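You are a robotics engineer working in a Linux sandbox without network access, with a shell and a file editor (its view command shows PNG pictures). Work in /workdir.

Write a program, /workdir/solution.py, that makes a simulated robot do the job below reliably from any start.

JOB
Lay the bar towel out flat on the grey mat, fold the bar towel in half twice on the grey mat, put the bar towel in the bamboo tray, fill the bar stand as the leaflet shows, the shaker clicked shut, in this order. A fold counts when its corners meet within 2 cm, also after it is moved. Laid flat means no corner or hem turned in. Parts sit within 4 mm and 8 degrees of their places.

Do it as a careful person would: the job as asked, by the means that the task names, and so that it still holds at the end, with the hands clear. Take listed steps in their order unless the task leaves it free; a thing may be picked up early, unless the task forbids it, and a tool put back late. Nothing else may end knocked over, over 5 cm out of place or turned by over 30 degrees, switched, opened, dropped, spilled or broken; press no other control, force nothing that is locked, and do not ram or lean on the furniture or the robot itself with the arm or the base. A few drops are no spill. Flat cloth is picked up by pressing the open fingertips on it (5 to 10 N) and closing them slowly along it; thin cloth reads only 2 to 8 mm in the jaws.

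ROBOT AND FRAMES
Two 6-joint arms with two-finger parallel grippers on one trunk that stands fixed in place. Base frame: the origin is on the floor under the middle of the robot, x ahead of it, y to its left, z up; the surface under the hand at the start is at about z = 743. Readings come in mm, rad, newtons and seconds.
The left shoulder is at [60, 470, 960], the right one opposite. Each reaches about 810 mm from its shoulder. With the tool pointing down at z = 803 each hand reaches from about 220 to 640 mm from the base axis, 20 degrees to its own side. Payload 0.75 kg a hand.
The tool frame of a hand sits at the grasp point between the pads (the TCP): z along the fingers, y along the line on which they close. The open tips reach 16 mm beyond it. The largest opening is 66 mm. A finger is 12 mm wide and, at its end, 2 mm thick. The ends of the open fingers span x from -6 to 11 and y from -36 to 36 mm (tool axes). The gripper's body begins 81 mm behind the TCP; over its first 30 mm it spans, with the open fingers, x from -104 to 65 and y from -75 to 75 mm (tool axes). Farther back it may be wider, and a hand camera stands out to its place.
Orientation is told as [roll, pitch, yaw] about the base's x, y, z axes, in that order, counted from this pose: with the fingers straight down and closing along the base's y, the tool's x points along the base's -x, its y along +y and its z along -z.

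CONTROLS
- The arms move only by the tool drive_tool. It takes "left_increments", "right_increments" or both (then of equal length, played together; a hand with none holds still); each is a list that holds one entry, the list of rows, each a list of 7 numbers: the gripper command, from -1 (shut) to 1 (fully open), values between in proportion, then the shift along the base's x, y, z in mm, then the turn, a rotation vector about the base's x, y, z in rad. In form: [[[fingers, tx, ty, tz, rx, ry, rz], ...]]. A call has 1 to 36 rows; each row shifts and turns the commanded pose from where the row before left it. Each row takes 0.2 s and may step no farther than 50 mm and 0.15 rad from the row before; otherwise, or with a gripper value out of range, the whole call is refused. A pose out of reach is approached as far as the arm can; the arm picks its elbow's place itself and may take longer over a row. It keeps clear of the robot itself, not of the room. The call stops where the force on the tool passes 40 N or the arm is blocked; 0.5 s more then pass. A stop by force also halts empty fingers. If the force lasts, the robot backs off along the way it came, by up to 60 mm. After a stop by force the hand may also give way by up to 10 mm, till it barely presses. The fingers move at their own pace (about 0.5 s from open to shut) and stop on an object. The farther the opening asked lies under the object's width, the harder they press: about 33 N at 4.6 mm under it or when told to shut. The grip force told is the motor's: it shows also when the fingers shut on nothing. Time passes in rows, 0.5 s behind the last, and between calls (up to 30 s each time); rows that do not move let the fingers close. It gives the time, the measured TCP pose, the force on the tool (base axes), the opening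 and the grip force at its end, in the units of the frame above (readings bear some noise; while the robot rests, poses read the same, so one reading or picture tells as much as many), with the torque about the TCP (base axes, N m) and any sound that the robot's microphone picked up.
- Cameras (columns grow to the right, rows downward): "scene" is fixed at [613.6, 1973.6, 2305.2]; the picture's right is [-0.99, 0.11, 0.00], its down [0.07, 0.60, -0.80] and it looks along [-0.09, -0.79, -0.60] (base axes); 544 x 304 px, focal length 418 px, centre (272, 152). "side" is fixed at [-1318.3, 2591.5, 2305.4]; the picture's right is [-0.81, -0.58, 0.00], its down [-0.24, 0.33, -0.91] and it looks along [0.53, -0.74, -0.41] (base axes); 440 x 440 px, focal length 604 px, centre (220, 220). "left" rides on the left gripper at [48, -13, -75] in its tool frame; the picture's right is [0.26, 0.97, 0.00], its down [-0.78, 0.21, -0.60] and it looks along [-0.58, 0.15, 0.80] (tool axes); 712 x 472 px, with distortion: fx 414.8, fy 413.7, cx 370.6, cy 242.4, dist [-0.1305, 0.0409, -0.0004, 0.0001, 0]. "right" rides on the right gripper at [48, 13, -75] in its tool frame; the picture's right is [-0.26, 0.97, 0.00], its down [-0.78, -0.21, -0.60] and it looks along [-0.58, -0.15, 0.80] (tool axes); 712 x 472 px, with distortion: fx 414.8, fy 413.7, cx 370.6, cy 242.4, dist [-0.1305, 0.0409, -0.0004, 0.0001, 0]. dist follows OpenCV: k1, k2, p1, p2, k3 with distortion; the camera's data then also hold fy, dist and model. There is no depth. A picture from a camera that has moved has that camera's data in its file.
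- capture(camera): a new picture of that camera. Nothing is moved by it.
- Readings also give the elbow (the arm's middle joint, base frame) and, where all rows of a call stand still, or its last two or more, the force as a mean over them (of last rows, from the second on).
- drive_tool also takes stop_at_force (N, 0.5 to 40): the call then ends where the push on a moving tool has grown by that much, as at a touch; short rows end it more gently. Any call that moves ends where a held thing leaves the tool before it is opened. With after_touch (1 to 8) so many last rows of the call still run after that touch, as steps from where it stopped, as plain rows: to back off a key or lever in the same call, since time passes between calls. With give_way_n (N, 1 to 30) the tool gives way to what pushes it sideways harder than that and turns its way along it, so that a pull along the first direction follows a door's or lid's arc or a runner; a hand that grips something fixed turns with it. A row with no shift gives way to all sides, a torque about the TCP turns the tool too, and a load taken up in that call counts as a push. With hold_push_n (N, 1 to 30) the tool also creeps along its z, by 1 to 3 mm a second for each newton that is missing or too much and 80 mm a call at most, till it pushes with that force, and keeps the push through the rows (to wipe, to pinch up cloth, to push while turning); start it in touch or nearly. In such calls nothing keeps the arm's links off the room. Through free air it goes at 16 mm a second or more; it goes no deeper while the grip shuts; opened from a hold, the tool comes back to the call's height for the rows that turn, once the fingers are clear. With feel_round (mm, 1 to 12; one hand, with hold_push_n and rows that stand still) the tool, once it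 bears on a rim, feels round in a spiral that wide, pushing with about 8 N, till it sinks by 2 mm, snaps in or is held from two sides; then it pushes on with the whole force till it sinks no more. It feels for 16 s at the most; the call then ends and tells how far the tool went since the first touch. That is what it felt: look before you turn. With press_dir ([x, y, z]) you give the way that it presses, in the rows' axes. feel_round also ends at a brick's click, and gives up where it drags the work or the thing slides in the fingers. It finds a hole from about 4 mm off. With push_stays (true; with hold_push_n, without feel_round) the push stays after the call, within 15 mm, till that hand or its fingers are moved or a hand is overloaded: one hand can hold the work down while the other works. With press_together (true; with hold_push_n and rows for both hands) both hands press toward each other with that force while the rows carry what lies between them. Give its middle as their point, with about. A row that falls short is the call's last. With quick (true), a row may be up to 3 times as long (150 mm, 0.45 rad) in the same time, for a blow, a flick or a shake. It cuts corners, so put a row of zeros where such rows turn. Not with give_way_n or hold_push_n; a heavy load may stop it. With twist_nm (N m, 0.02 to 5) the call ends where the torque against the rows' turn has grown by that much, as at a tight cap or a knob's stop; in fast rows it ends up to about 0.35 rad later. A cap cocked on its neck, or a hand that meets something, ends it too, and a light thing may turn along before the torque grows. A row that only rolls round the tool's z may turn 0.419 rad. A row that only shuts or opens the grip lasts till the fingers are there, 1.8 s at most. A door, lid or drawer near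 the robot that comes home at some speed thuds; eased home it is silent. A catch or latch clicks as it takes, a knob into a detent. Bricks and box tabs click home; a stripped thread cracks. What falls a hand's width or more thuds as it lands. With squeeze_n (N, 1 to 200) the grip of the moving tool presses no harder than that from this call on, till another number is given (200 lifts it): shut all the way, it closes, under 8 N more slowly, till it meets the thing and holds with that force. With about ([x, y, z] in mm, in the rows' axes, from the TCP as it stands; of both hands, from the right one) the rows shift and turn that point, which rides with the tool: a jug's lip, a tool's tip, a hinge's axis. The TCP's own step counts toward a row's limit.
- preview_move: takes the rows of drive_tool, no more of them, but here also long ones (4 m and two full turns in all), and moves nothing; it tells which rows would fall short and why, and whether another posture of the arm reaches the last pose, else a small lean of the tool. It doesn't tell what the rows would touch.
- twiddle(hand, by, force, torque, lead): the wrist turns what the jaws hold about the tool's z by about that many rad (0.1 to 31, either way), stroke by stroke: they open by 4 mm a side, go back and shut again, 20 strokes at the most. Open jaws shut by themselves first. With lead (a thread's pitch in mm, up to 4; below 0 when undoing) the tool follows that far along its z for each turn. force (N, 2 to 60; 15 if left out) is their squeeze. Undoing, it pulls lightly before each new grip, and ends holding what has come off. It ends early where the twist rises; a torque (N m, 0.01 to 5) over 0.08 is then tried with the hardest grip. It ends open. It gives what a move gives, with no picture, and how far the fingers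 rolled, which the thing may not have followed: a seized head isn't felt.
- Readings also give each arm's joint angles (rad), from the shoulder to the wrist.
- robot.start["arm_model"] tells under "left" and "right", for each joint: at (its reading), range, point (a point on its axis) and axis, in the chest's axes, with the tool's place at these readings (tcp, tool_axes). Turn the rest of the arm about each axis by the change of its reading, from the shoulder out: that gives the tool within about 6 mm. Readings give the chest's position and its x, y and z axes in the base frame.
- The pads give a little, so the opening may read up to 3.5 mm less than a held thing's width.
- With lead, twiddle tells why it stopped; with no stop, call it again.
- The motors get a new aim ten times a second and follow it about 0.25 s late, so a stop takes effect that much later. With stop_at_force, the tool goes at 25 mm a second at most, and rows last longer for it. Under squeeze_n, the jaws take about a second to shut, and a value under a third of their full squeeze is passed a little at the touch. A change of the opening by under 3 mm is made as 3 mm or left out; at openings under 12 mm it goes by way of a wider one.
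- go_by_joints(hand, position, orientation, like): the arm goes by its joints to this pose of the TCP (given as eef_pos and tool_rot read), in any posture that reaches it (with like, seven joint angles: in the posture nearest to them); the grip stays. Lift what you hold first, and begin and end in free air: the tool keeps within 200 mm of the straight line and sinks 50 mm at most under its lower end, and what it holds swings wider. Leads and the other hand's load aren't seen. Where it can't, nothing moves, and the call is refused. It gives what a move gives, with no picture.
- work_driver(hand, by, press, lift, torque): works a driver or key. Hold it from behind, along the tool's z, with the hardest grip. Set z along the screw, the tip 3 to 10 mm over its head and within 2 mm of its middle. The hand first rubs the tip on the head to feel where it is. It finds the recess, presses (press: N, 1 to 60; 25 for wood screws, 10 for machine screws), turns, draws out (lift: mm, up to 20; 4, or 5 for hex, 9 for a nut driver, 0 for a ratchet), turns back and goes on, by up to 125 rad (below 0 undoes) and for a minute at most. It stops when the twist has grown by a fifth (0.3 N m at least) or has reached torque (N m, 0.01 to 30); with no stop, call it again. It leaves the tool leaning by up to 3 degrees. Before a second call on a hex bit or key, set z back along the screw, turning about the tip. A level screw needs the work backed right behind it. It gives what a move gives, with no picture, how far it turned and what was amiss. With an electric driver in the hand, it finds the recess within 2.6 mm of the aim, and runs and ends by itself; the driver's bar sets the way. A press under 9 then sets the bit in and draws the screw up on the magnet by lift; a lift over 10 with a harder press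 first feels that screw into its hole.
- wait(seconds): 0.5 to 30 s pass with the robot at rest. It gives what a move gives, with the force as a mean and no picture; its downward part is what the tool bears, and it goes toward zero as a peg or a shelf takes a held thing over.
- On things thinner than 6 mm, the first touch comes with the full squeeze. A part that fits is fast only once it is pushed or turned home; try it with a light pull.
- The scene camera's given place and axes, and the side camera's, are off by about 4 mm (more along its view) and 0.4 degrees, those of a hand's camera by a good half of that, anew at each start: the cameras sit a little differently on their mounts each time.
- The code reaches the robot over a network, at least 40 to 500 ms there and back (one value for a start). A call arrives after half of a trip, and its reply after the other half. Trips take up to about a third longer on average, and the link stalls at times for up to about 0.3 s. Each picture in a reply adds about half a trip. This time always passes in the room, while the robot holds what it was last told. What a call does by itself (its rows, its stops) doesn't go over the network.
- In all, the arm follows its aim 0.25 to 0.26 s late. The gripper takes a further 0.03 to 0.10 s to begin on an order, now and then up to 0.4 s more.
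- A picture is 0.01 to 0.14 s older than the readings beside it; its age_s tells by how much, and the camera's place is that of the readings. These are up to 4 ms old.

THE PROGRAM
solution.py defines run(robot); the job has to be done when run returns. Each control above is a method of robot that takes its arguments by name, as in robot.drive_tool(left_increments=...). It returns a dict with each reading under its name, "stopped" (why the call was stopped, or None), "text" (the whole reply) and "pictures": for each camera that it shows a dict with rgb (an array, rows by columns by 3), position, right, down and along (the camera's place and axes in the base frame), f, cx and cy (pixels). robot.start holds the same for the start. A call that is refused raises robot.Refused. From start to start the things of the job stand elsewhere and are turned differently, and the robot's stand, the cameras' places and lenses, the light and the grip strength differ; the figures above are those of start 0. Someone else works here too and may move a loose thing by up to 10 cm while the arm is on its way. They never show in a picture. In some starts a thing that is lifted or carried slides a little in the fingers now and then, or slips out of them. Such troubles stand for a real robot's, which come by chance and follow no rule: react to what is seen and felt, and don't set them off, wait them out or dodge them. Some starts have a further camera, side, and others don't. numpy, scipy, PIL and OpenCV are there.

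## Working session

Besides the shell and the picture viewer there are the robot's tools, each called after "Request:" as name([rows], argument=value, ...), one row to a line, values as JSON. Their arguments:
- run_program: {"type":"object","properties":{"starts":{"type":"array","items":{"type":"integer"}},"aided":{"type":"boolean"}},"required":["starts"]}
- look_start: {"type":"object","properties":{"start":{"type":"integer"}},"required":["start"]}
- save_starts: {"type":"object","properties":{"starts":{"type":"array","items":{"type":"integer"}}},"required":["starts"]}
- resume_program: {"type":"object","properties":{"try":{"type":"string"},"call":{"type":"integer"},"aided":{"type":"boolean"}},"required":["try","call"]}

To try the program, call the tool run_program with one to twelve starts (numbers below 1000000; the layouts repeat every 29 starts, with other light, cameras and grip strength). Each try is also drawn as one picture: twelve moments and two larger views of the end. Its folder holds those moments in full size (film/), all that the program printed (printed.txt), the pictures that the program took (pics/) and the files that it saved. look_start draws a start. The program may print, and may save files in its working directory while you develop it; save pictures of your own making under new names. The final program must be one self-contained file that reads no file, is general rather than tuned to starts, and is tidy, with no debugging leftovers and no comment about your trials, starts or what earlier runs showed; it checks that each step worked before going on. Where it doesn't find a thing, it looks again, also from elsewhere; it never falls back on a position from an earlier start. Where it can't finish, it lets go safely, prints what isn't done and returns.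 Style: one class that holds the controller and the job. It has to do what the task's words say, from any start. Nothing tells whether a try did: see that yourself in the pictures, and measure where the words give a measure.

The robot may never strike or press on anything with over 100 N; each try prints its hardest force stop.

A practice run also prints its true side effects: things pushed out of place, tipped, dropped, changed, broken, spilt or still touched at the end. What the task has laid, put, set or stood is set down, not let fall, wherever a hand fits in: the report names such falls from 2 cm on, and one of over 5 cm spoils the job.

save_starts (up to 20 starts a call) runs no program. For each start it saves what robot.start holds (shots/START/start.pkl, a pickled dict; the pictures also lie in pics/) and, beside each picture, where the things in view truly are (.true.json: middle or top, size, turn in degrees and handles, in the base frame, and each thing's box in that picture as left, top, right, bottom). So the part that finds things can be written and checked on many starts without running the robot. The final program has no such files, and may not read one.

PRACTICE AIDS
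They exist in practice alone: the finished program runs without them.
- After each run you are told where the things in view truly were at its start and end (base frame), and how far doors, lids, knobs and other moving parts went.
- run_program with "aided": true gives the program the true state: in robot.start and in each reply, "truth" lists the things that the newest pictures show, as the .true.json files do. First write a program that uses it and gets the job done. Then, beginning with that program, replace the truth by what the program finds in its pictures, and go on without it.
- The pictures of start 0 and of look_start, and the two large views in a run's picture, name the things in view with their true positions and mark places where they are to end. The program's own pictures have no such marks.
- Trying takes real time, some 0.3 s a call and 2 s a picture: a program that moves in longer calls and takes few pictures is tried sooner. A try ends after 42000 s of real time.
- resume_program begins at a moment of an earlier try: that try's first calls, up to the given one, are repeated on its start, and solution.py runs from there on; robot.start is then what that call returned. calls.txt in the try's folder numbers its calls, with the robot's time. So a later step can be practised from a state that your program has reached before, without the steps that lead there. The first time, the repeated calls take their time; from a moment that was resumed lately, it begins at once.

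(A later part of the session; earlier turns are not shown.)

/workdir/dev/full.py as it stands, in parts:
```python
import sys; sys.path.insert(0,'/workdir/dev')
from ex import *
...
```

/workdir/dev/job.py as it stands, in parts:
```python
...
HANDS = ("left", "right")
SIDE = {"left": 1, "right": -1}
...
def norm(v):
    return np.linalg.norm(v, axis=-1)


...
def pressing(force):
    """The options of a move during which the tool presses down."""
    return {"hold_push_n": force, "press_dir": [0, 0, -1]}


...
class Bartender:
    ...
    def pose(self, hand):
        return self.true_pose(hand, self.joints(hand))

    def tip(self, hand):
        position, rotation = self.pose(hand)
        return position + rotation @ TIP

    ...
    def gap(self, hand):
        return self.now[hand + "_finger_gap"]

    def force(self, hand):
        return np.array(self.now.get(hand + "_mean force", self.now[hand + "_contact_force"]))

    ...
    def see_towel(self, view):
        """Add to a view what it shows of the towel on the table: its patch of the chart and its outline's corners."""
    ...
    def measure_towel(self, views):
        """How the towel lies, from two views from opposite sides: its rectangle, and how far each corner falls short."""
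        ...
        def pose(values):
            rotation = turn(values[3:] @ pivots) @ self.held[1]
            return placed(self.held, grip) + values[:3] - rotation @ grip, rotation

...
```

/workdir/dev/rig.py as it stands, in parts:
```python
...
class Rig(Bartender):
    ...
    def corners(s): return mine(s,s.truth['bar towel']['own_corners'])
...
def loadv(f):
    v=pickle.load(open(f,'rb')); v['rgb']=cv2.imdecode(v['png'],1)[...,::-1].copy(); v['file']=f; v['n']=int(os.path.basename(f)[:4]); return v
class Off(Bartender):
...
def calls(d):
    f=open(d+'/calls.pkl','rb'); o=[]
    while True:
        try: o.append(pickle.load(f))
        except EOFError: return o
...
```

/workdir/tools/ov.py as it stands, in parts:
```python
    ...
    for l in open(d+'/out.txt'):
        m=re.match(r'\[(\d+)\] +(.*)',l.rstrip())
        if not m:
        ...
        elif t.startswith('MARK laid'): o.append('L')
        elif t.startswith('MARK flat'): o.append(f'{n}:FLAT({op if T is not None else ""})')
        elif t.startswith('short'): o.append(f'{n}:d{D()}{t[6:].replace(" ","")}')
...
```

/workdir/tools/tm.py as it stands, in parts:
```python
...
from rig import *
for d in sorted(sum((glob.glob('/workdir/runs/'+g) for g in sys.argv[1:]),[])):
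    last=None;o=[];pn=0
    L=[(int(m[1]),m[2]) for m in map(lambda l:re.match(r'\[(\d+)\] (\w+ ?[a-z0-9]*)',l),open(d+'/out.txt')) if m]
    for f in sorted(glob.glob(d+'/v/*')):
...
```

View /workdir/view/a.jpg

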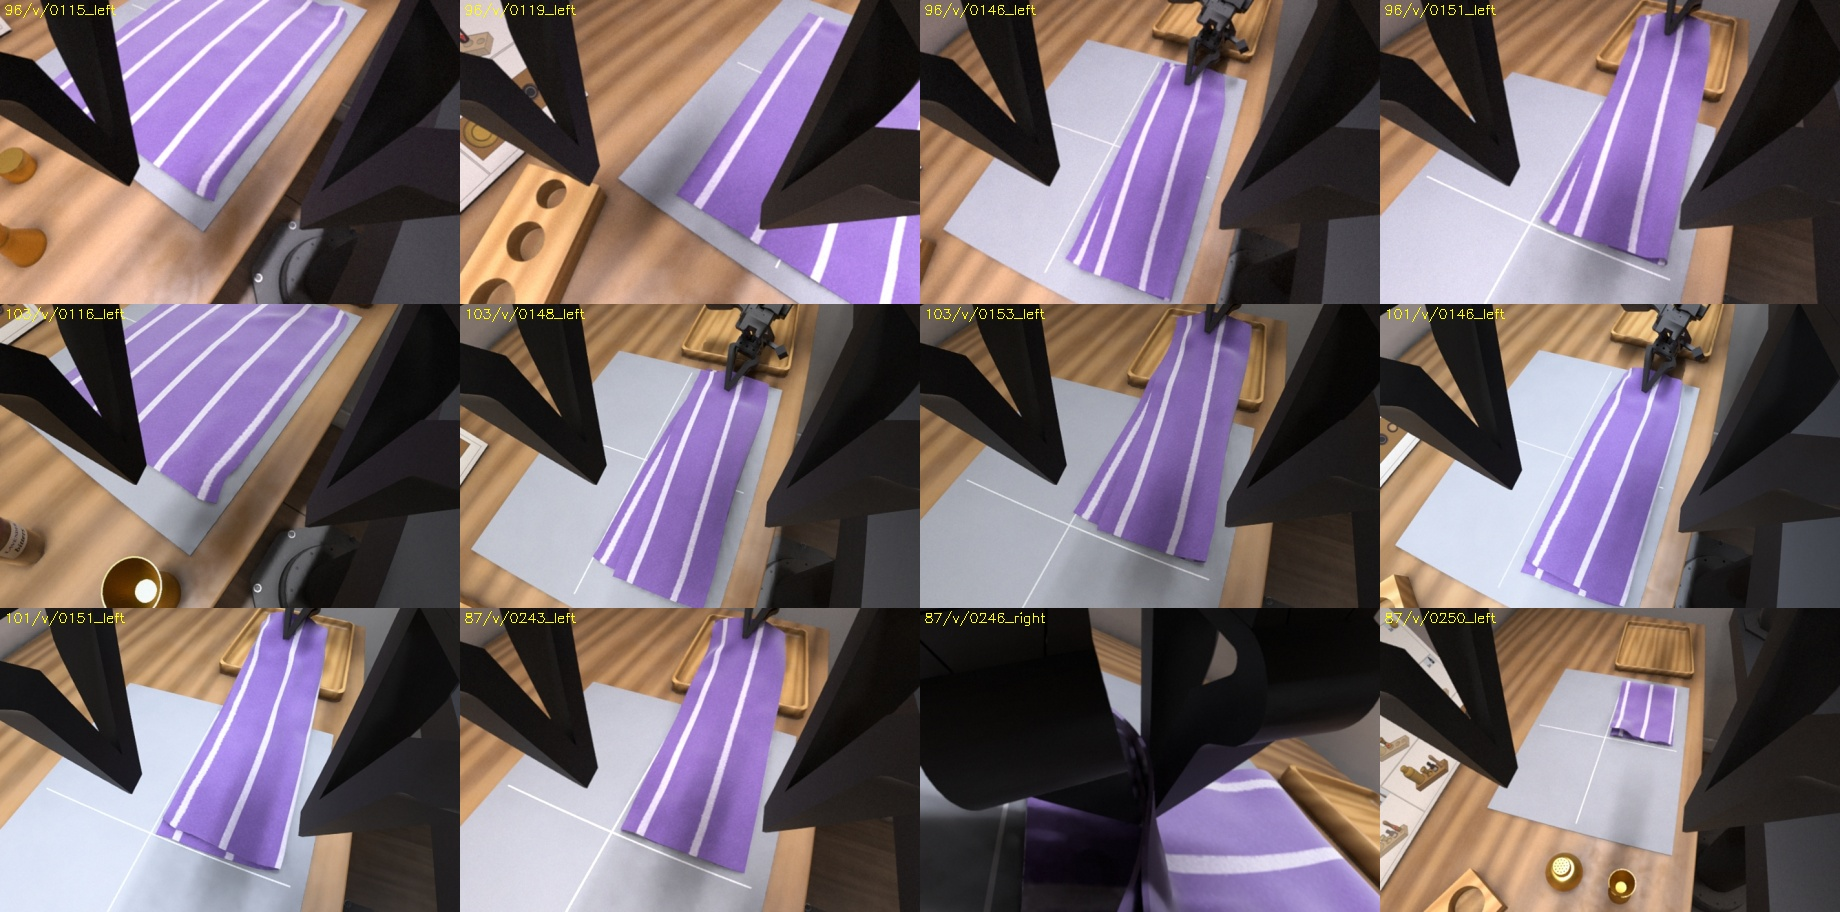

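```bash
cd /workdir; cat > tools/f1.py <<'E'
# f1.py GLOB..: fold-1 pinch pose and outcome
import sys; sys.path[:0]=['/workdir/dev']
from rig import *
for d in sorted(sum((glob.glob('/workdir/runs/'+g) for g in sys.argv[1:]),[])):
    b=Off(d); C=calls(d); T=None; flat=None
    for l in open(d+'/out.txt'):
        m=re.match(r'\[(\d+)\] +(.*)',l)
        if not m: continue
        n,t=int(m[1]),m[2]
        if t.startswith('TRUE'):
            T=np.array(eval(t[5:t.index(']]')+2]))
            if flat and flat[2]:
                n0,F,_=flat; flat=None
                i=next(i for i,c in enumerate(C) if c[0]>n0 and 'hold_push_n' in c[2]); o=[]
                for h in HANDS:
                    k=[j for j in range(4) if SIDE[h]*(F[j,1]-F[:,1].mean())>0]; near,far=sorted(k,key=lambda j:F[j,0])
                    r=[]
                    for c in C[i-1],C[i]:
                        b.now=c[3]; R=b.pose(h)[1]; r+=[(b.tip(h)-b.mat)[0]-F[k,0].mean(),52*R[2,1]*np.sign(R[0,1])]
                    o.append('%s x%5.1f>%5.1f dz%5.1f>%5.1f F%4.1f out %3d %3d'%(h[0],r[0],r[2],r[1],r[3],b.force(h)[2],*(T[far]-T[near])[:2]))
                print(d[14:].replace('start',''),n0,*o,'STOP%d'%b.gap('left') if C[i][3]['stopped'] else '')
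        if t.startswith('MARK flat'): flat=[n,T,0]
        if t.startswith('MARK f1') and flat: flat[2]=1
E
python3 tools/f1.py '08[19]_*' '090_*'
```

```text
081_58 232 l x  4.2>  4.0 dz -0.1>  0.2 F 7.7 out   2  -2 r x  2.1>  3.6 dz -0.2>  0.1 F 8.1 out   1  -3 
081_59 165 l x  4.4>  1.4 dz -0.2> -0.3 F 8.2 out   0  -1 r x  2.7>  3.1 dz -0.0>  0.2 F 7.7 out  -4  -1 
081_61 120 l x  3.5>  3.9 dz  0.0> -0.1 F 7.4 out   7  -3 r x  4.4>  6.2 dz -0.0>  0.2 F 7.8 out  -1  -2 
081_62 120 l x  4.1>  2.6 dz -0.0> -0.2 F 8.4 out   3   1 r x -1.6> -1.2 dz -0.1>  0.2 F 8.0 out   1  -2 
081_67 120 l x  3.4>  6.4 dz -0.6> -0.1 F 6.9 out   1   3 r x -0.3>  0.8 dz -0.1>  0.4 F 7.8 out   1   2 
081_67 423 l x  3.4>  3.1 dz -0.2> -0.2 F 7.6 out   2  -2 r x  6.9>  8.0 dz  0.2> -0.1 F 8.6 out  -9  13 
081_68 298 l x  2.7> -1.9 dz  0.1> -0.1 F 9.8 out   5  -2 r x  1.8>  2.0 dz  0.0>  0.1 F 7.3 out -11  26 STOP21
081_70 205 l x  1.9>  4.0 dz -0.0>  0.1 F 7.2 out   1  -2 r x  2.0>  5.1 dz -0.2>  0.4 F 7.8 out   1  -3 
081_71 294 l x  1.4> -0.3 dz  0.3>  0.1 F 8.5 out   3  -6 r x  5.9>  7.7 dz -0.2>  0.3 F 7.5 out  -2  -5 
081_72 121 l x  2.3>  2.2 dz  0.2>  0.0 F 7.8 out   2  -8 r x  4.0>  5.9 dz  0.1>  0.3 F 7.7 out   0 -10 
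081_73 120 l x  6.0>  5.4 dz  0.1> -0.1 F 7.4 out   9  -3 r x  4.4>  7.7 dz -0.2>  0.2 F 7.4 out  -3  -1 
089_74 139 l x  4.8>  2.2 dz  0.1> -0.0 F 8.4 out   3  -1 r x  0.1>  2.1 dz -0.0> -0.0 F 7.7 out   0  -1 
089_74 262 l x  5.1>  0.9 dz  0.3> -0.0 F10.0 out   3 -10 r x  3.1>  5.0 dz -0.1> -0.1 F 8.4 out   0  -9 STOP21
089_75 129 l x -0.1> -1.1 dz -0.0> -0.1 F 8.3 out   3   3 r x  2.6>  4.2 dz  0.0>  0.3 F 8.4 out   0  -3 
089_75 305 l x  2.7>  4.4 dz -0.4> -0.1 F 8.0 out   4   1 r x  4.6>  6.4 dz  0.1>  0.1 F 7.5 out  -2   3 STOP12
089_76 122 l x  4.4>  3.7 dz -0.0> -0.0 F 7.7 out   2   1 r x  2.8>  6.2 dz -0.1>  0.2 F 7.0 out  -1   1 STOP31
089_76 314 l x  2.7>  2.3 dz  0.4>  0.4 F 7.2 out   2 -11 r x  1.1>  5.4 dz -0.4>  0.3 F 7.5 out   1  -7 
089_77 138 l x  5.4>  3.8 dz  0.0> -0.1 F 7.8 out   2  -3 r x  3.6>  6.7 dz -0.2>  0.1 F 8.1 out  -1  -2 
089_77 323 l x  4.8>  4.6 dz  0.1>  0.1 F 7.4 out   2 -10 r x  1.0>  2.5 dz -0.1>  0.0 F 8.1 out   3 -20 
089_89 123 l x  3.5>  5.8 dz -0.4>  0.1 F 8.1 out   2  -1 r x  2.2>  3.6 dz -0.3> -0.0 F 8.8 out   0  -2 
089_89 348 l x  4.1>  6.6 dz -0.2>  0.4 F 7.2 out  -1   1 r x  2.8>  6.5 dz -0.1>  0.6 F 7.5 out  -1  -5 
089_92 400 l x  1.2>  0.9 dz  0.1>  0.0 F 8.4 out   0   1 r x  2.3>  5.0 dz -0.2>  0.3 F 7.8 out  -1   1 
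089_93 123 l x  0.9> -1.3 dz  0.1> -0.1 F 7.6 out   4   3 r x  1.4>  3.8 dz  0.0>  0.1 F 8.3 out   0   0 
089_93 325 l x -4.6> -6.4 dz -0.3> -0.4 F 8.9 out   6   2 r x -5.5> -3.0 dz -0.1>  0.5 F 7.3 out  -6   0 STOP20
089_94 121 l x  4.5>  3.3 dz  0.1>  0.0 F 8.3 out   1   3 r x  2.4>  4.4 dz -0.2> -0.2 F 8.4 out  -2   1 
089_94 259 l x  5.1>  2.9 dz  0.2> -0.2 F 8.5 out   1  -5 r x  0.7>  3.6 dz -0.2>  0.8 F 7.5 out   0   0 
089_95 224 l x -2.4> -1.7 dz  0.0> -0.1 F 7.7 out   2   4 r x  4.6>  8.2 dz -0.1>  0.6 F 7.6 out   2   4 
089_98 129 l x  3.6>  3.9 dz  0.1>  0.1 F 9.0 out   2  -4 r x  5.0>  5.2 dz  0.1>  0.1 F 8.3 out   1  -5 STOP30
089_98 206 l x  2.7>  5.4 dz -0.4>  0.2 F 6.5 out  -4  -4 r x  2.8>  1.3 dz  0.2> -0.0 F 8.8 out   1  -1 STOP41
090_100 188 l x  3.0>  1.3 dz -0.1> -0.3 F 8.7 out   2  -3 r x -0.5>  1.8 dz  0.0> -0.0 F 8.1 out  -1  -3 
090_101 121 l x  2.7>  1.3 dz -0.1> -0.2 F 8.2 out  -2 -18 r x  5.8>  8.5 dz -0.1>  0.3 F 7.8 out -18 -13 
090_102 493 l x  4.7>  6.5 dz -0.1>  0.3 F 7.9 out   3  -5 r x  4.2>  3.4 dz  0.1>  0.4 F 7.7 out   2  -1 
090_103 122 l x  8.0>  9.2 dz -0.2>  0.1 F 9.3 out -35  11 r x  0.7>  0.8 dz  0.4>  0.4 F 8.3 out   4  10 STOP31
090_103 253 l x  3.2>  2.3 dz -0.1> -0.0 F 8.0 out   1   5 r x -3.0>  0.6 dz -0.3>  0.0 F 8.2 out  -1   8 
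090_104 121 l x  2.1>  2.8 dz -0.1>  0.2 F 7.3 out   1   0 r x -1.7>  0.5 dz -0.0>  0.2 F 8.1 out   1  -4 
090_87 213 l x  0.7> -1.5 dz  0.1> -0.1 F 7.5 out   1   1 r x  0.7>  2.2 dz -0.1>  0.4 F 7.8 out   0   9 
090_88 127 l x  5.3>  5.4 dz -0.1> -0.1 F 6.9 out   2   2 r x  0.9>  2.2 dz -0.1>  0.1 F 7.7 out   2   3 STOP42
090_90 296 l x  2.4>  2.8 dz -0.1>  0.2 F 7.2 out  -1   1 r x  2.9>  3.0 dz  0.1>  0.2 F 8.0 out   1   4 
090_91 120 l x  2.8>  1.5 dz  0.0> -0.1 F 9.2 out   3  -1 r x  0.7>  1.9 dz  0.0>  0.0 F 7.5 out   1  -2 STOP12
090_96 121 l x  5.4>  4.7 dz  0.0>  0.1 F 7.9 out -22   5 r x -2.3> -1.0 dz -0.3>  0.2 F 8.0 out  -1   4 
090_97 123 l x  6.3>  2.6 dz  0.2> -0.1 F 8.0 out   2  -1 r x -1.0>  0.5 dz -0.1>  0.0 F 8.2 out   0  -1 
090_99 152 l x  7.5>  9.6 dz -0.0>  0.1 F 7.6 out   0   7 r x  0.9>  4.3 dz -0.1>  0.1 F 7.7 out   0   9 
```

```bash
cd /workdir && cat > /tmp/a.py <<'E'
import sys; sys.path[:0]=['/workdir/dev']
from rig import *
A=[]
for d in sorted(glob.glob('runs/08[19]_*')+glob.glob('runs/090_*')):
    b=Off(d); V={int(os.path.basename(f)[:4]):f for f in glob.glob(d+'/v/*')}; C=calls(d)
    for l in open(d+'/out.txt'):
        m=re.match(r'\[(\d+)\] MARK flat',l)
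        if not m: continue
        n=int(m[1]); ns=sorted(k for k in V if k<=n)[-6:]; vs=[b.see_towel(loadv(V[k])) for k in ns]; b.truth=vs[-1]['truth']; b.say=lambda *a:None
        t=b.measure_towel(vs[:2]); T=b.corners(); ax=t['axes'][:,0]
        i=next(i for i,c in enumerate(C) if c[0]>n and 'hold_push_n' in c[2]); b.now=C[i][3]
        row=[]
        for j,h in enumerate(HANDS):
            k=[q for q in range(4) if SIDE[h]*(T[q,1]-T[:,1].mean())>0]; near,far=sorted(k,key=lambda q:T[q,0])
            cn,cf=(min(v['corners'],key=lambda c:norm(c['point']-T[q])) for v,q in ((vs[2+j],near),(vs[4+j],far)))
            true=T[far]@ax-137
            row+=[(T[far]-T[near])@ax-274,t['middle']@ax-true,cf['point']@ax-137-true,(cf['point']+cn['point'])@ax/2-true,b.tip(h)@ax-(cf['point']@ax-137),b.tip(h)@ax-t['middle']@ax]
        A.append(row)
        if (d[-3:],n) in (('t96',121),('103',122),('101',121),('t67',423),('t68',298),('t77',323),('t99',152),('t73',120)): print(d[-3:],np.array(row))
A=np.array(A); print('width, rect, far, both, tip-far, tip-rect'); print(A.mean(0)); print(A.std(0)); print(np.sort(A[:,4])); print(np.sort(A[:,10]))
E
python3 /tmp/a.py
```

```text
t67 [ 2.   1.3  1.4  0.3  0.2  0.2 -4.9 10.3  8.6  7.   2.5  0.8]
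t68 [-0.   3.4  0.1  1.2 -1.7 -4.9 -3.   3.7  0.2  1.1  3.8  0.4]
t73 [-0.   5.1  1.3  2.9  4.2  0.4  1.   3.9  0.6 -0.4  6.8  3.4]
t77 [-2.8  4.   2.4  3.5  3.7  2.1 -3.6  2.   0.5  6.1  3.1  1.6]
101 [-2.9  5.5  0.9  3.2  2.  -2.5  0.3  5.   1.   1.1  7.1  3.1]
103 [-2.   7.7 -0.5  2.1 10.7  2.5 -3.   0.5 -2.1  1.4  4.3  1.6]
t96 [-1.9  6.5 -1.5  1.7  6.9 -1.  -6.   2.1 -0.7  2.9  3.1  0.3]
t99 [-2.   7.8 -0.1  3.5 10.4  2.5 -1.   1.3  1.8  2.1  3.2  3.7]
width, rect, far, both, tip-far, tip-rect
[-1.   3.8  0.1  1.8  3.1 -0.5 -2.5  2.9  0.3  1.7  4.7  2.1]
[3.9 2.1 1.3 2.4 3.2 2.  5.9 2.6 2.3 3.2 2.3 1.4]
[-3.1 -2.9 -1.7 -1.  -0.8 -0.4  0.   0.2  0.2  0.5  0.7  1.3  1.5  1.5  1.7  2.   2.1  2.2  2.2  2.2  2.7  3.3  3.4  3.7  3.9  3.9  4.2  4.2  4.7  5.3  5.5  6.   6.   6.   6.1  6.2  6.2  6.3  6.9  8.  10.4 10.7]
[0.  0.2 1.6 1.8 2.  2.1 2.1 2.3 2.5 2.8 2.9 3.1 3.1 3.2 3.6 3.8 3.8 3.9 4.1 4.3 4.6 4.7 5.1 5.3 5.4 5.6 5.6 5.7 6.  6.1 6.4 6.8 6.8 7.  7.1 7.2 7.3 7.4 7.7 8.5 9.5 9.6]
```

```bash
cd /workdir && for s in 103 100 87 91 90; do echo == $s; awk '/MARK bar/{p=1} p' runs/090_start$s/out.txt | grep -vE 'lower|side|MARK|stand \[' | grep -B5 Trouble | sed 's/np.float64//g; s/  */ /g' | cut -c1-190; done
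```

```text
== 103
[356] check tin [0.6 0.4 0. ] 0.7 [ 2. -1.3 -0.4] 0
[356] plan dome 35.11 [ 0. 350. 350.]
[358] check tin [ 0.4 -0.2 0. ] 0.69 [ 0.8 -1.6 -1.8] 0
[360] check dome [1.8 1.6 0. ] 1.0 [2.6 1.3 0.3] 0
[368] grip 34.2 24.05
[368] Trouble: the fingers missed the dome None [301.4 319.9 791.8]
[380] bar {'stand': 83, 'dome': 76, 'cap': 67, 'jigger': 88, 'bottle': 84, 'muddler': 73}
[380] plan dome 35.09 [ 0. 0. 350.]
[382] check tin [-2.4 0.8 0. ] 0.64 [ 1. -0.9 -1.6] 0
[384] check dome [1.6 1.3 0. ] 1.0 [2.5 0.4 0.3] 0
[392] grip 35.0 24.05
[392] Trouble: the fingers missed the dome None [306.1 319.7 791.6]
[404] bar {'stand': 96, 'dome': 97, 'cap': 82, 'jigger': 87, 'bottle': 90, 'muddler': 83}
[404] plan dome 35.09 [ 0. 0. 350.]
[406] check tin [0.5 1. 0. ] 0.73 [ 0.7 -1.5 -0.1] 0
[408] check dome [0.4 1.9 0. ] 1.0 [1.1 1.4 0.3] 0
[416] grip 35.8 24.05
[416] Trouble: the fingers missed the dome None [303.6 320.7 790.7]
== 100
[298] check tin [ 2.4 -0.4 0. ] 0.85 [-0.8 -0.1 -0.5] 0
[298] plan dome 33.72 [ 11.5 10. 340. ]
[300] check tin [0.3 0.2 0. ] 0.92 [-1. 0.1 -0.5] 0
[302] check dome [0.6 0. 0. ] 0.99 [-0.6 -1.1 0.2] 0
[310] grip 34.2 24.05
[310] Trouble: the fingers missed the dome None [405.5 315.4 792.3]
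--
[421] held [-0. 0. -0.1 1.2 -0.1] 0.77 [-0. 0. -0. 1.9 -0.2] 0.76 [-1.7 -0.7 1.9] [25.4 -8.7] 28
[429] height 4 10.77 0
[433] held [ 0.2 0.1 -0.4 2.2 -0. ] 0.65 [ 0.1 0. -0.5 4.6 0.3] 0.73 [-1.4 0. 2.1] [ 29.7 -10.4] 33
[440] height 5 11.23 0
[446] held [-0.7 0.1 1.2 0.8 0.1] 0.65 [-1. 0.2 2.1 1.3 0.2] 0.73 [-0.5 -0.8 0.1] [-6. 31.3] 34
[449] Trouble: the cap did not go into its place None [319.1 329.7 773.8]
--
[530] held [-0. -0. -0.1 0.6 -0.1] 0.72 [-0.1 -0.1 -0.1 1.3 -0.1] 0.7 [-1.6 -0.2 2.2] [ 9.8 -4.1] 11
[536] height 4 15.85 0
[540] held [-0.1 -0. -0.2 0.7 -0.1] 0.72 [-0.1 -0. -0.2 1.2 -0.2] 0.71 [-1.5 -0.3 1.4] [10.4 -4.7] 11
[548] height 5 15.03 0
[554] held [-0.5 -0. 0.5 0.8 -0. ] 0.52 [-0.5 -0.1 0.6 1.3 -0. ] 0.55 [-0.8 -1.4 1.8] [11.6 -0.1] 12
[559] Trouble: the cap did not go into its place None [323.7 305. 765.5]
--
[685] check jigger [ 1.4 -0.3 0. ] 0.94 [-0.2 -1.2 -1.3] 0
[693] label -0.04
[693] plan bottle 31.7 [ 0. 267.9 90. ]
[697] check bottle [ 1.1 -0.2 -0. ] 0.79 [-0.4 -1.2 -0. ] 0
[705] grip 18.6 18.6
[706] Trouble: the bottle slipped or was stopped on its way stopped in row 5 (left hand): the held thing left the tool; the commanded pose is now the measured one [333. 385.5 868.3]
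== 87
[449] held [ 0.5 -0.1 -0.7 0.7 -0. ] 0.75 [ 0.8 -0.1 -1.1 0.7 -0.1] 0.75 [ 0. -0.5 1.6] [1.4 0.6] 1
[455] height 4 25.27 0
[459] held [ 0. 0.1 -0.3 -0.1 -0.1] 0.78 [ 0. 0.1 -0.4 -0.1 -0.1] 0.77 [ 0.4 -0.4 2. ] [0.9 1. ] 1
[465] height 5 25.57 0
[471] held [-1.3 -0.1 1.3 -0.2 0.2] 0.77 [-1.8 -0.5 1.3 0.2 0.6] 0.78 [ 1.1 -1.2 1.3] [-1. 0.9] 2
[477] Trouble: the jigger did not go into its place None [359.6 263.6 810.3]
== 91
[187] bar {'stand': 100, 'tin': 83, 'dome': 98, 'cap': 93, 'jigger': 90, 'bottle': 91, 'muddler': 92}
[187] plan tin 35.5 [ 0. 10. 0.]
[191] check tin [1.1 0.6 0. ] 0.91 [ 1.8 -0.5 0. ] 0
[199] grip 57.0 55.38
[200] Trouble: the tin slipped or was stopped on its way stopped in row 5 (left hand): the held thing left the tool; the commanded pose is now the measured one [327.9 508.8 882. ]
== 90
[427] press 10 [-0.3 -0.5 -1.2] [-2.2, 1.6, 6.9] 1 None
[430] plan cap 35.5 [ 0. 340. 0.]
[432] check dome [ 0.7 -0. 0. ] 0.9 [ 1.1 -1.2 -0.7] 0
[434] check cap [-1.2 0.6 -0. ] 0.75 [-0.3 -0.2 0.5] 0
[443] grip 23.8 33.6
[443] Trouble: the fingers missed the cap None [544.6 307.7 762. ]
```

```bash
cd /workdir && f(){ awk -F'[][]' -v a=$2 -v b=$3 '$2>=a && $2<=b' runs/090_start$1/out.txt | sed 's/np.float64//g; s/  */ /g' | cut -c1-150; }; f 103 365 368; f 100 308 310; f 90 440 443; echo; f 87 383 425 | grep -v MARK; f 87 490 530 | grep -vE 'lower|MARK'
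```

```text
[365] lower [-0.3 -0.8 6.5] 0 [ 1.3 -0.2 2.7]
[366] lower [ 0.2 -0.8 3.4] 0 [ 0.8 -0.2 2.6]
[367] lower [-0.6 -0.3 -0.5] 0 [ 0.9 -1.2 2.9]
[368] grip 34.2 24.05
[368] Trouble: the fingers missed the dome None [301.4 319.9 791.8]
[308] lower [0.1 0.5 3.1] 0 [ 1.2 -0.2 2.5]
[309] lower [-0.9 0.4 -0.7] 0 [0.4 1. 2.4]
[310] grip 34.2 24.05
[310] Trouble: the fingers missed the dome None [405.5 315.4 792.3]
[440] lower [0.6 0.1 5.1] 0 [0.7 0.2 1.2]
[441] lower [-1. 0.7 1.2] 0 [-3.2 1.6 -0.1]
[442] lower [-0. -0.8 0.6] 0 [-0.6 0.8 1.7]
[443] grip 23.8 33.6
[443] Trouble: the fingers missed the cap None [544.6 307.7 762. ]

[383] press 10 [-1.1 0.6 -0.8] [-4.2, 0.9, 5.6] 1 None
[384] plan jigger 32.06 [ 0. 330. 250.]
[386] stand [-0. -0.4 -0.7 0.5] 768.32 1.0
[388] check jigger [1. 0.5 0. ] 0.91 [ 0.6 -0.2 -0. ] 0
[389] lower [ 1.1 1.1 37. ] 0 [ 0.4 -0.6 2.2]
[390] lower [ 0. -0.2 26.5] 0 [1. 0. 1.8]
[391] lower [-0.1 -0.4 17.5] 0 [ 0.8 -0.3 1.8]
[392] lower [ 0.1 0.4 11.3] 0 [ 0.8 -0.1 1.5]
[393] lower [-0.1 0.3 7.8] 0 [ 0.6 -1.1 2.2]
[394] lower [ 0.2 -0.5 4.3] 0 [1.2 0.6 1.5]
[395] lower [ 0.1 -0.1 0.2] 0 [ 1. -0.3 2.4]
[396] grip 31.9 33.46
[401] side [ 1.2 -1. 0.4] 0.95
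[402] held [-1.1 -0.2 -0.8 -0.2 -0.1] 0.68 [-0.4 0. -3.1 -0.4 -0.3] 0.76 [0.1 0.2 2.4] [0.1 0.6] 1
[403] lower [ 0.1 -1.8 41.4] 0 [2.4 0.5 1.6]
[404] lower [ 0.1 0.9 34.9] 0 [ 0.7 -0.6 1.1]
[405] lower [ 0.4 0.4 30.2] 0 [1.1 0. 1.5]
[406] lower [ 0.1 -0.3 27.3] 0 [ 1.9 -0.4 1.9]
[407] lower [ 0.8 -0.9 25.8] 0 [1.1 0.1 3.4]
[408] lower [ 1.5 1.4 24.9] 0 [-0.5 0.9 3.6]
[409] lower [ 1.5 2. 24.2] 0 [2.8 1.7 5.9]
[410] lower [ 1.1 1.9 24. ] 0 [-2.5 2.3 4.4]
[411] lower [ 1. 0.2 24.2] 0 [0.5 2.7 7.5]
[411] height 0 24.25 0
[414] side [-0.8 -5.8 -0.9] 0.98
[415] held [-0. 0.4 -1.4 0.7 0.4] 0.82 [ 0.3 0.3 -2. 0.6 0.4] 0.86 [ 0.1 -0.6 2. ] [ 1.1 -0. ] 1
[416] lower [ 1. 0.2 43.5] 0 [ 1.1 -0.2 1.6]
[417] lower [ 0.6 0.6 36.2] 0 [1.5 0.2 1. ]
[418] lower [ 0.7 0.5 31.1] 0 [0.6 0.3 2.1]
[419] lower [-1.3 -0.9 25.6] 0 [-3.8 1. 0.4]
[420] lower [-0.9 0.1 25.5] 0 [-7.1 0.1 2.2]
[421] lower [ 1.5 0.6 24.7] 0 [ 2.1 -0.2 4.6]
[422] lower [ 1.5 0.6 24.7] 0 [-3.1 1.1 3.6]
[423] lower [ 1.4 0.7 24.7] 0 [-1.4 1.7 5. ]
[424] lower [ 2. 0.6 24.5] 0 [3.8 1.5 7.2]
[424] height 1 24.54 0
[491] stand [-0.2 -0.8 -0.5 -0.2] 767.98 0.98
[493] check jigger [1.6 0.7 0. ] 0.91 [ 1. -0.8 -0. ] 0
[501] grip 31.9 33.46
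[506] side [-0.1 -0.5 0.3] 0.96
[507] held [-1.4 0.1 -1.2 0.1 -0.1] 0.68 [-0.5 0.3 -2.8 -0.3 -0.3] 0.74 [-0.6 -0.7 0.4] [-0.1 -0.1] 0
[521] height 0 -2.03 0
[526] stand [ 0.5 -0.4 -0.3 -0.3] 767.64 0.88
[526] check jigger [0.4 0.1 0. ] 0.93 [-0.2 -1.2 -2. ] 0
```

```bash
cd /workdir && f(){ awk -F'[][]' -v a=$2 -v b=$3 '$2>=a && $2<=b' runs/090_start$1/out.txt | sed 's/np.float64//g; s/  */ /g' | cut -c1-150; }; f 100 358 402 | grep -v MARK | grep -vE 'lower.* [2-4][0-9]\.[0-9 ]?\] 0'; f 100 460 520 | grep -vE 'lower|MARK';  f 100 570 615 | grep -vE 'lower|MARK'
```

```text
[360] plan cap 30.35 [ 11.5 100. 340. ]
[362] stand [ 0.8 0.2 -0.4 0.2] 769.49 0.94
[362] check dome [1.8 0.3 0. ] 0.81 [ 2. -0.8 -2.2] 0
[364] check cap [-0.4 -0.9 0. ] 0.89 [-0.7 -1.7 0.5] 0
[367] lower [ 0.2 -0.2 17.2] 0 [0.8 0. 1.1]
[368] lower [ 0. -0.2 11.1] 0 [ 1.7 -1.3 2. ]
[369] lower [-0.2 -0.4 6.6] 0 [1.7 0.2 2.7]
[370] lower [0.1 0.3 2.9] 0 [ 1.1 -1.2 2. ]
[371] lower [-0.2 0.5 -0.4] 0 [ 0.4 -0.4 1.5]
[372] grip 33.0 33.6
[377] side [-1.4 -1.5 1.9] 0.95
[378] held [ 0.9 -0.1 3.4 0.1 0.1] 0.82 [ 0.8 -0.1 3.8 0.3 0.3] 0.81 [-1.7 -0.3 1.4] [ 0.4 -0.3] 1
[381] lower [ 0.2 0.4 19.4] 0 [1.2 1. 1.9]
[382] lower [ 0.7 -0.6 16.1] 0 [ 3.3 -0.2 7. ]
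[382] height 0 16.11 0
[385] side [-1.5 -1.6 2.1] 0.95
[386] held [0.3 0. 0.1 1.6 0. ] 0.75 [ 0.1 -0. 0.2 4.3 0.1] 0.81 [-1.6 -0.1 0.9] [ 2.2 -1. ] 5
[390] lower [ 0. -0.4 18. ] 0 [ 2.3 -0.7 1.5]
[391] lower [ 0.8 -0.2 16.6] 0 [0.1 0.7 1. ]
[392] lower [ 1.7 -0.3 14.9] 0 [ 1.1 -0.8 4.2]
[393] lower [-1.5 0.3 9.9] 0 [0.7 0.9 1. ]
[394] lower [0.3 0.2 8.7] 0 [ 0.7 -0.2 2.6]
[395] lower [ 1.7 -0.2 8. ] 0 [ 2.6 -1. 9.2]
[395] height 1 7.97 0
[398] side [-1.5 -0.7 2.1] 0.95
[399] held [ 0.9 0. -0. 1.3 0. ] 0.49 [-0.2 -0.1 -0.4 13.8 -0.3] 0.77 [-0.7 -0.5 1.1] [14.8 -5.5] 16
[461] bar {'stand': 85, 'cap': 70, 'jigger': 42, 'bottle': 73, 'muddler': 74}
[469] bar {'stand': 73, 'cap': 77, 'jigger': 90, 'bottle': 74, 'muddler': 71}
[469] plan cap 31.74 [ 11.5 0. 340. ]
[471] stand [ 0. 1.3 -1.2 0. ] 770.23 0.87
[471] check dome [ 4.8 -0.7 0. ] 0.81 [ 1.5 -1.5 -2. ] 0
[473] check cap [1.2 0.7 0. ] 0.98 [-0.3 -0.7 0.5] 0
[481] grip 32.6 33.6
[486] side [-1.8 -0.3 2.2] 0.93
[487] held [ 0.3 -0.2 -2.7 0. -0. ] 0.66 [ 0.6 -0.3 -3.1 0.5 0. ] 0.72 [-1.7 -0.6 2. ] [ 0.7 -0.2] 0
[493] height 0 15.17 0
[496] side [-2.3 -0. 2.4] 0.93
[497] held [ 0.2 0.2 -0.2 0.9 0. ] 0.59 [-0.5 0.1 -0.3 8.1 0.5] 0.69 [-1.8 0.3 2.2] [ 8.7 -3.6] 9
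[502] height 1 15.63 0
[505] side [-2.1 -0.6 2.6] 0.93
[506] held [-0.1 0.1 -0. 0. -0. ] 0.75 [-0.1 0.1 -0. -0. -0.1] 0.75 [-1.5 0.1 1.6] [ 8.5 -3.3] 8
[514] height 2 16.05 0
[517] side [-2.7 -1.1 2.8] 0.93
[518] held [-0.1 0. 0.1 1. -0. ] 0.71 [-0.2 -0. 0.1 2.8 0.2] 0.72 [-2.1 -0.1 2.3] [ 9.2 -3.9] 12
[571] bar {'stand': 82, 'cap': 64, 'jigger': 0, 'bottle': 83, 'muddler': 80}
[579] bar {'stand': 70, 'cap': 73, 'jigger': 82, 'bottle': 80, 'muddler': 72}
[579] plan cap 31.67 [ 11.5 0. 340. ]
[581] stand [ 0.5 1.5 -1.1 -0.1] 770.2 0.95
[581] check dome [ 2.7 -1. 0. ] 0.83 [ 0.9 -0.5 -1.9] 0
[583] check cap [0.1 0.6 0. ] 0.89 [-1. -0.7 0.5] 0
[592] grip 32.0 33.6
[597] side [-2.4 -0.2 2.4] 0.94
[598] held [-0.1 -0.2 -2.7 0.1 -0.1] 0.59 [ 0.4 -0.4 -3.3 1. -0.1] 0.61 [-2.1 -0.2 1.6] [ 0.8 -0.8] 1
[604] height 0 15.89 0
[607] side [-3. -0.6 2.3] 0.93
[608] held [ 0.3 -0.1 -0.6 0.6 -0.1] 0.6 [ 0.1 -0.1 -0.6 3.3 -0.8] 0.65 [-2.3 -0.1 2. ] [ 1.6 -0.8] 4
[613] height 1 14.96 0
```

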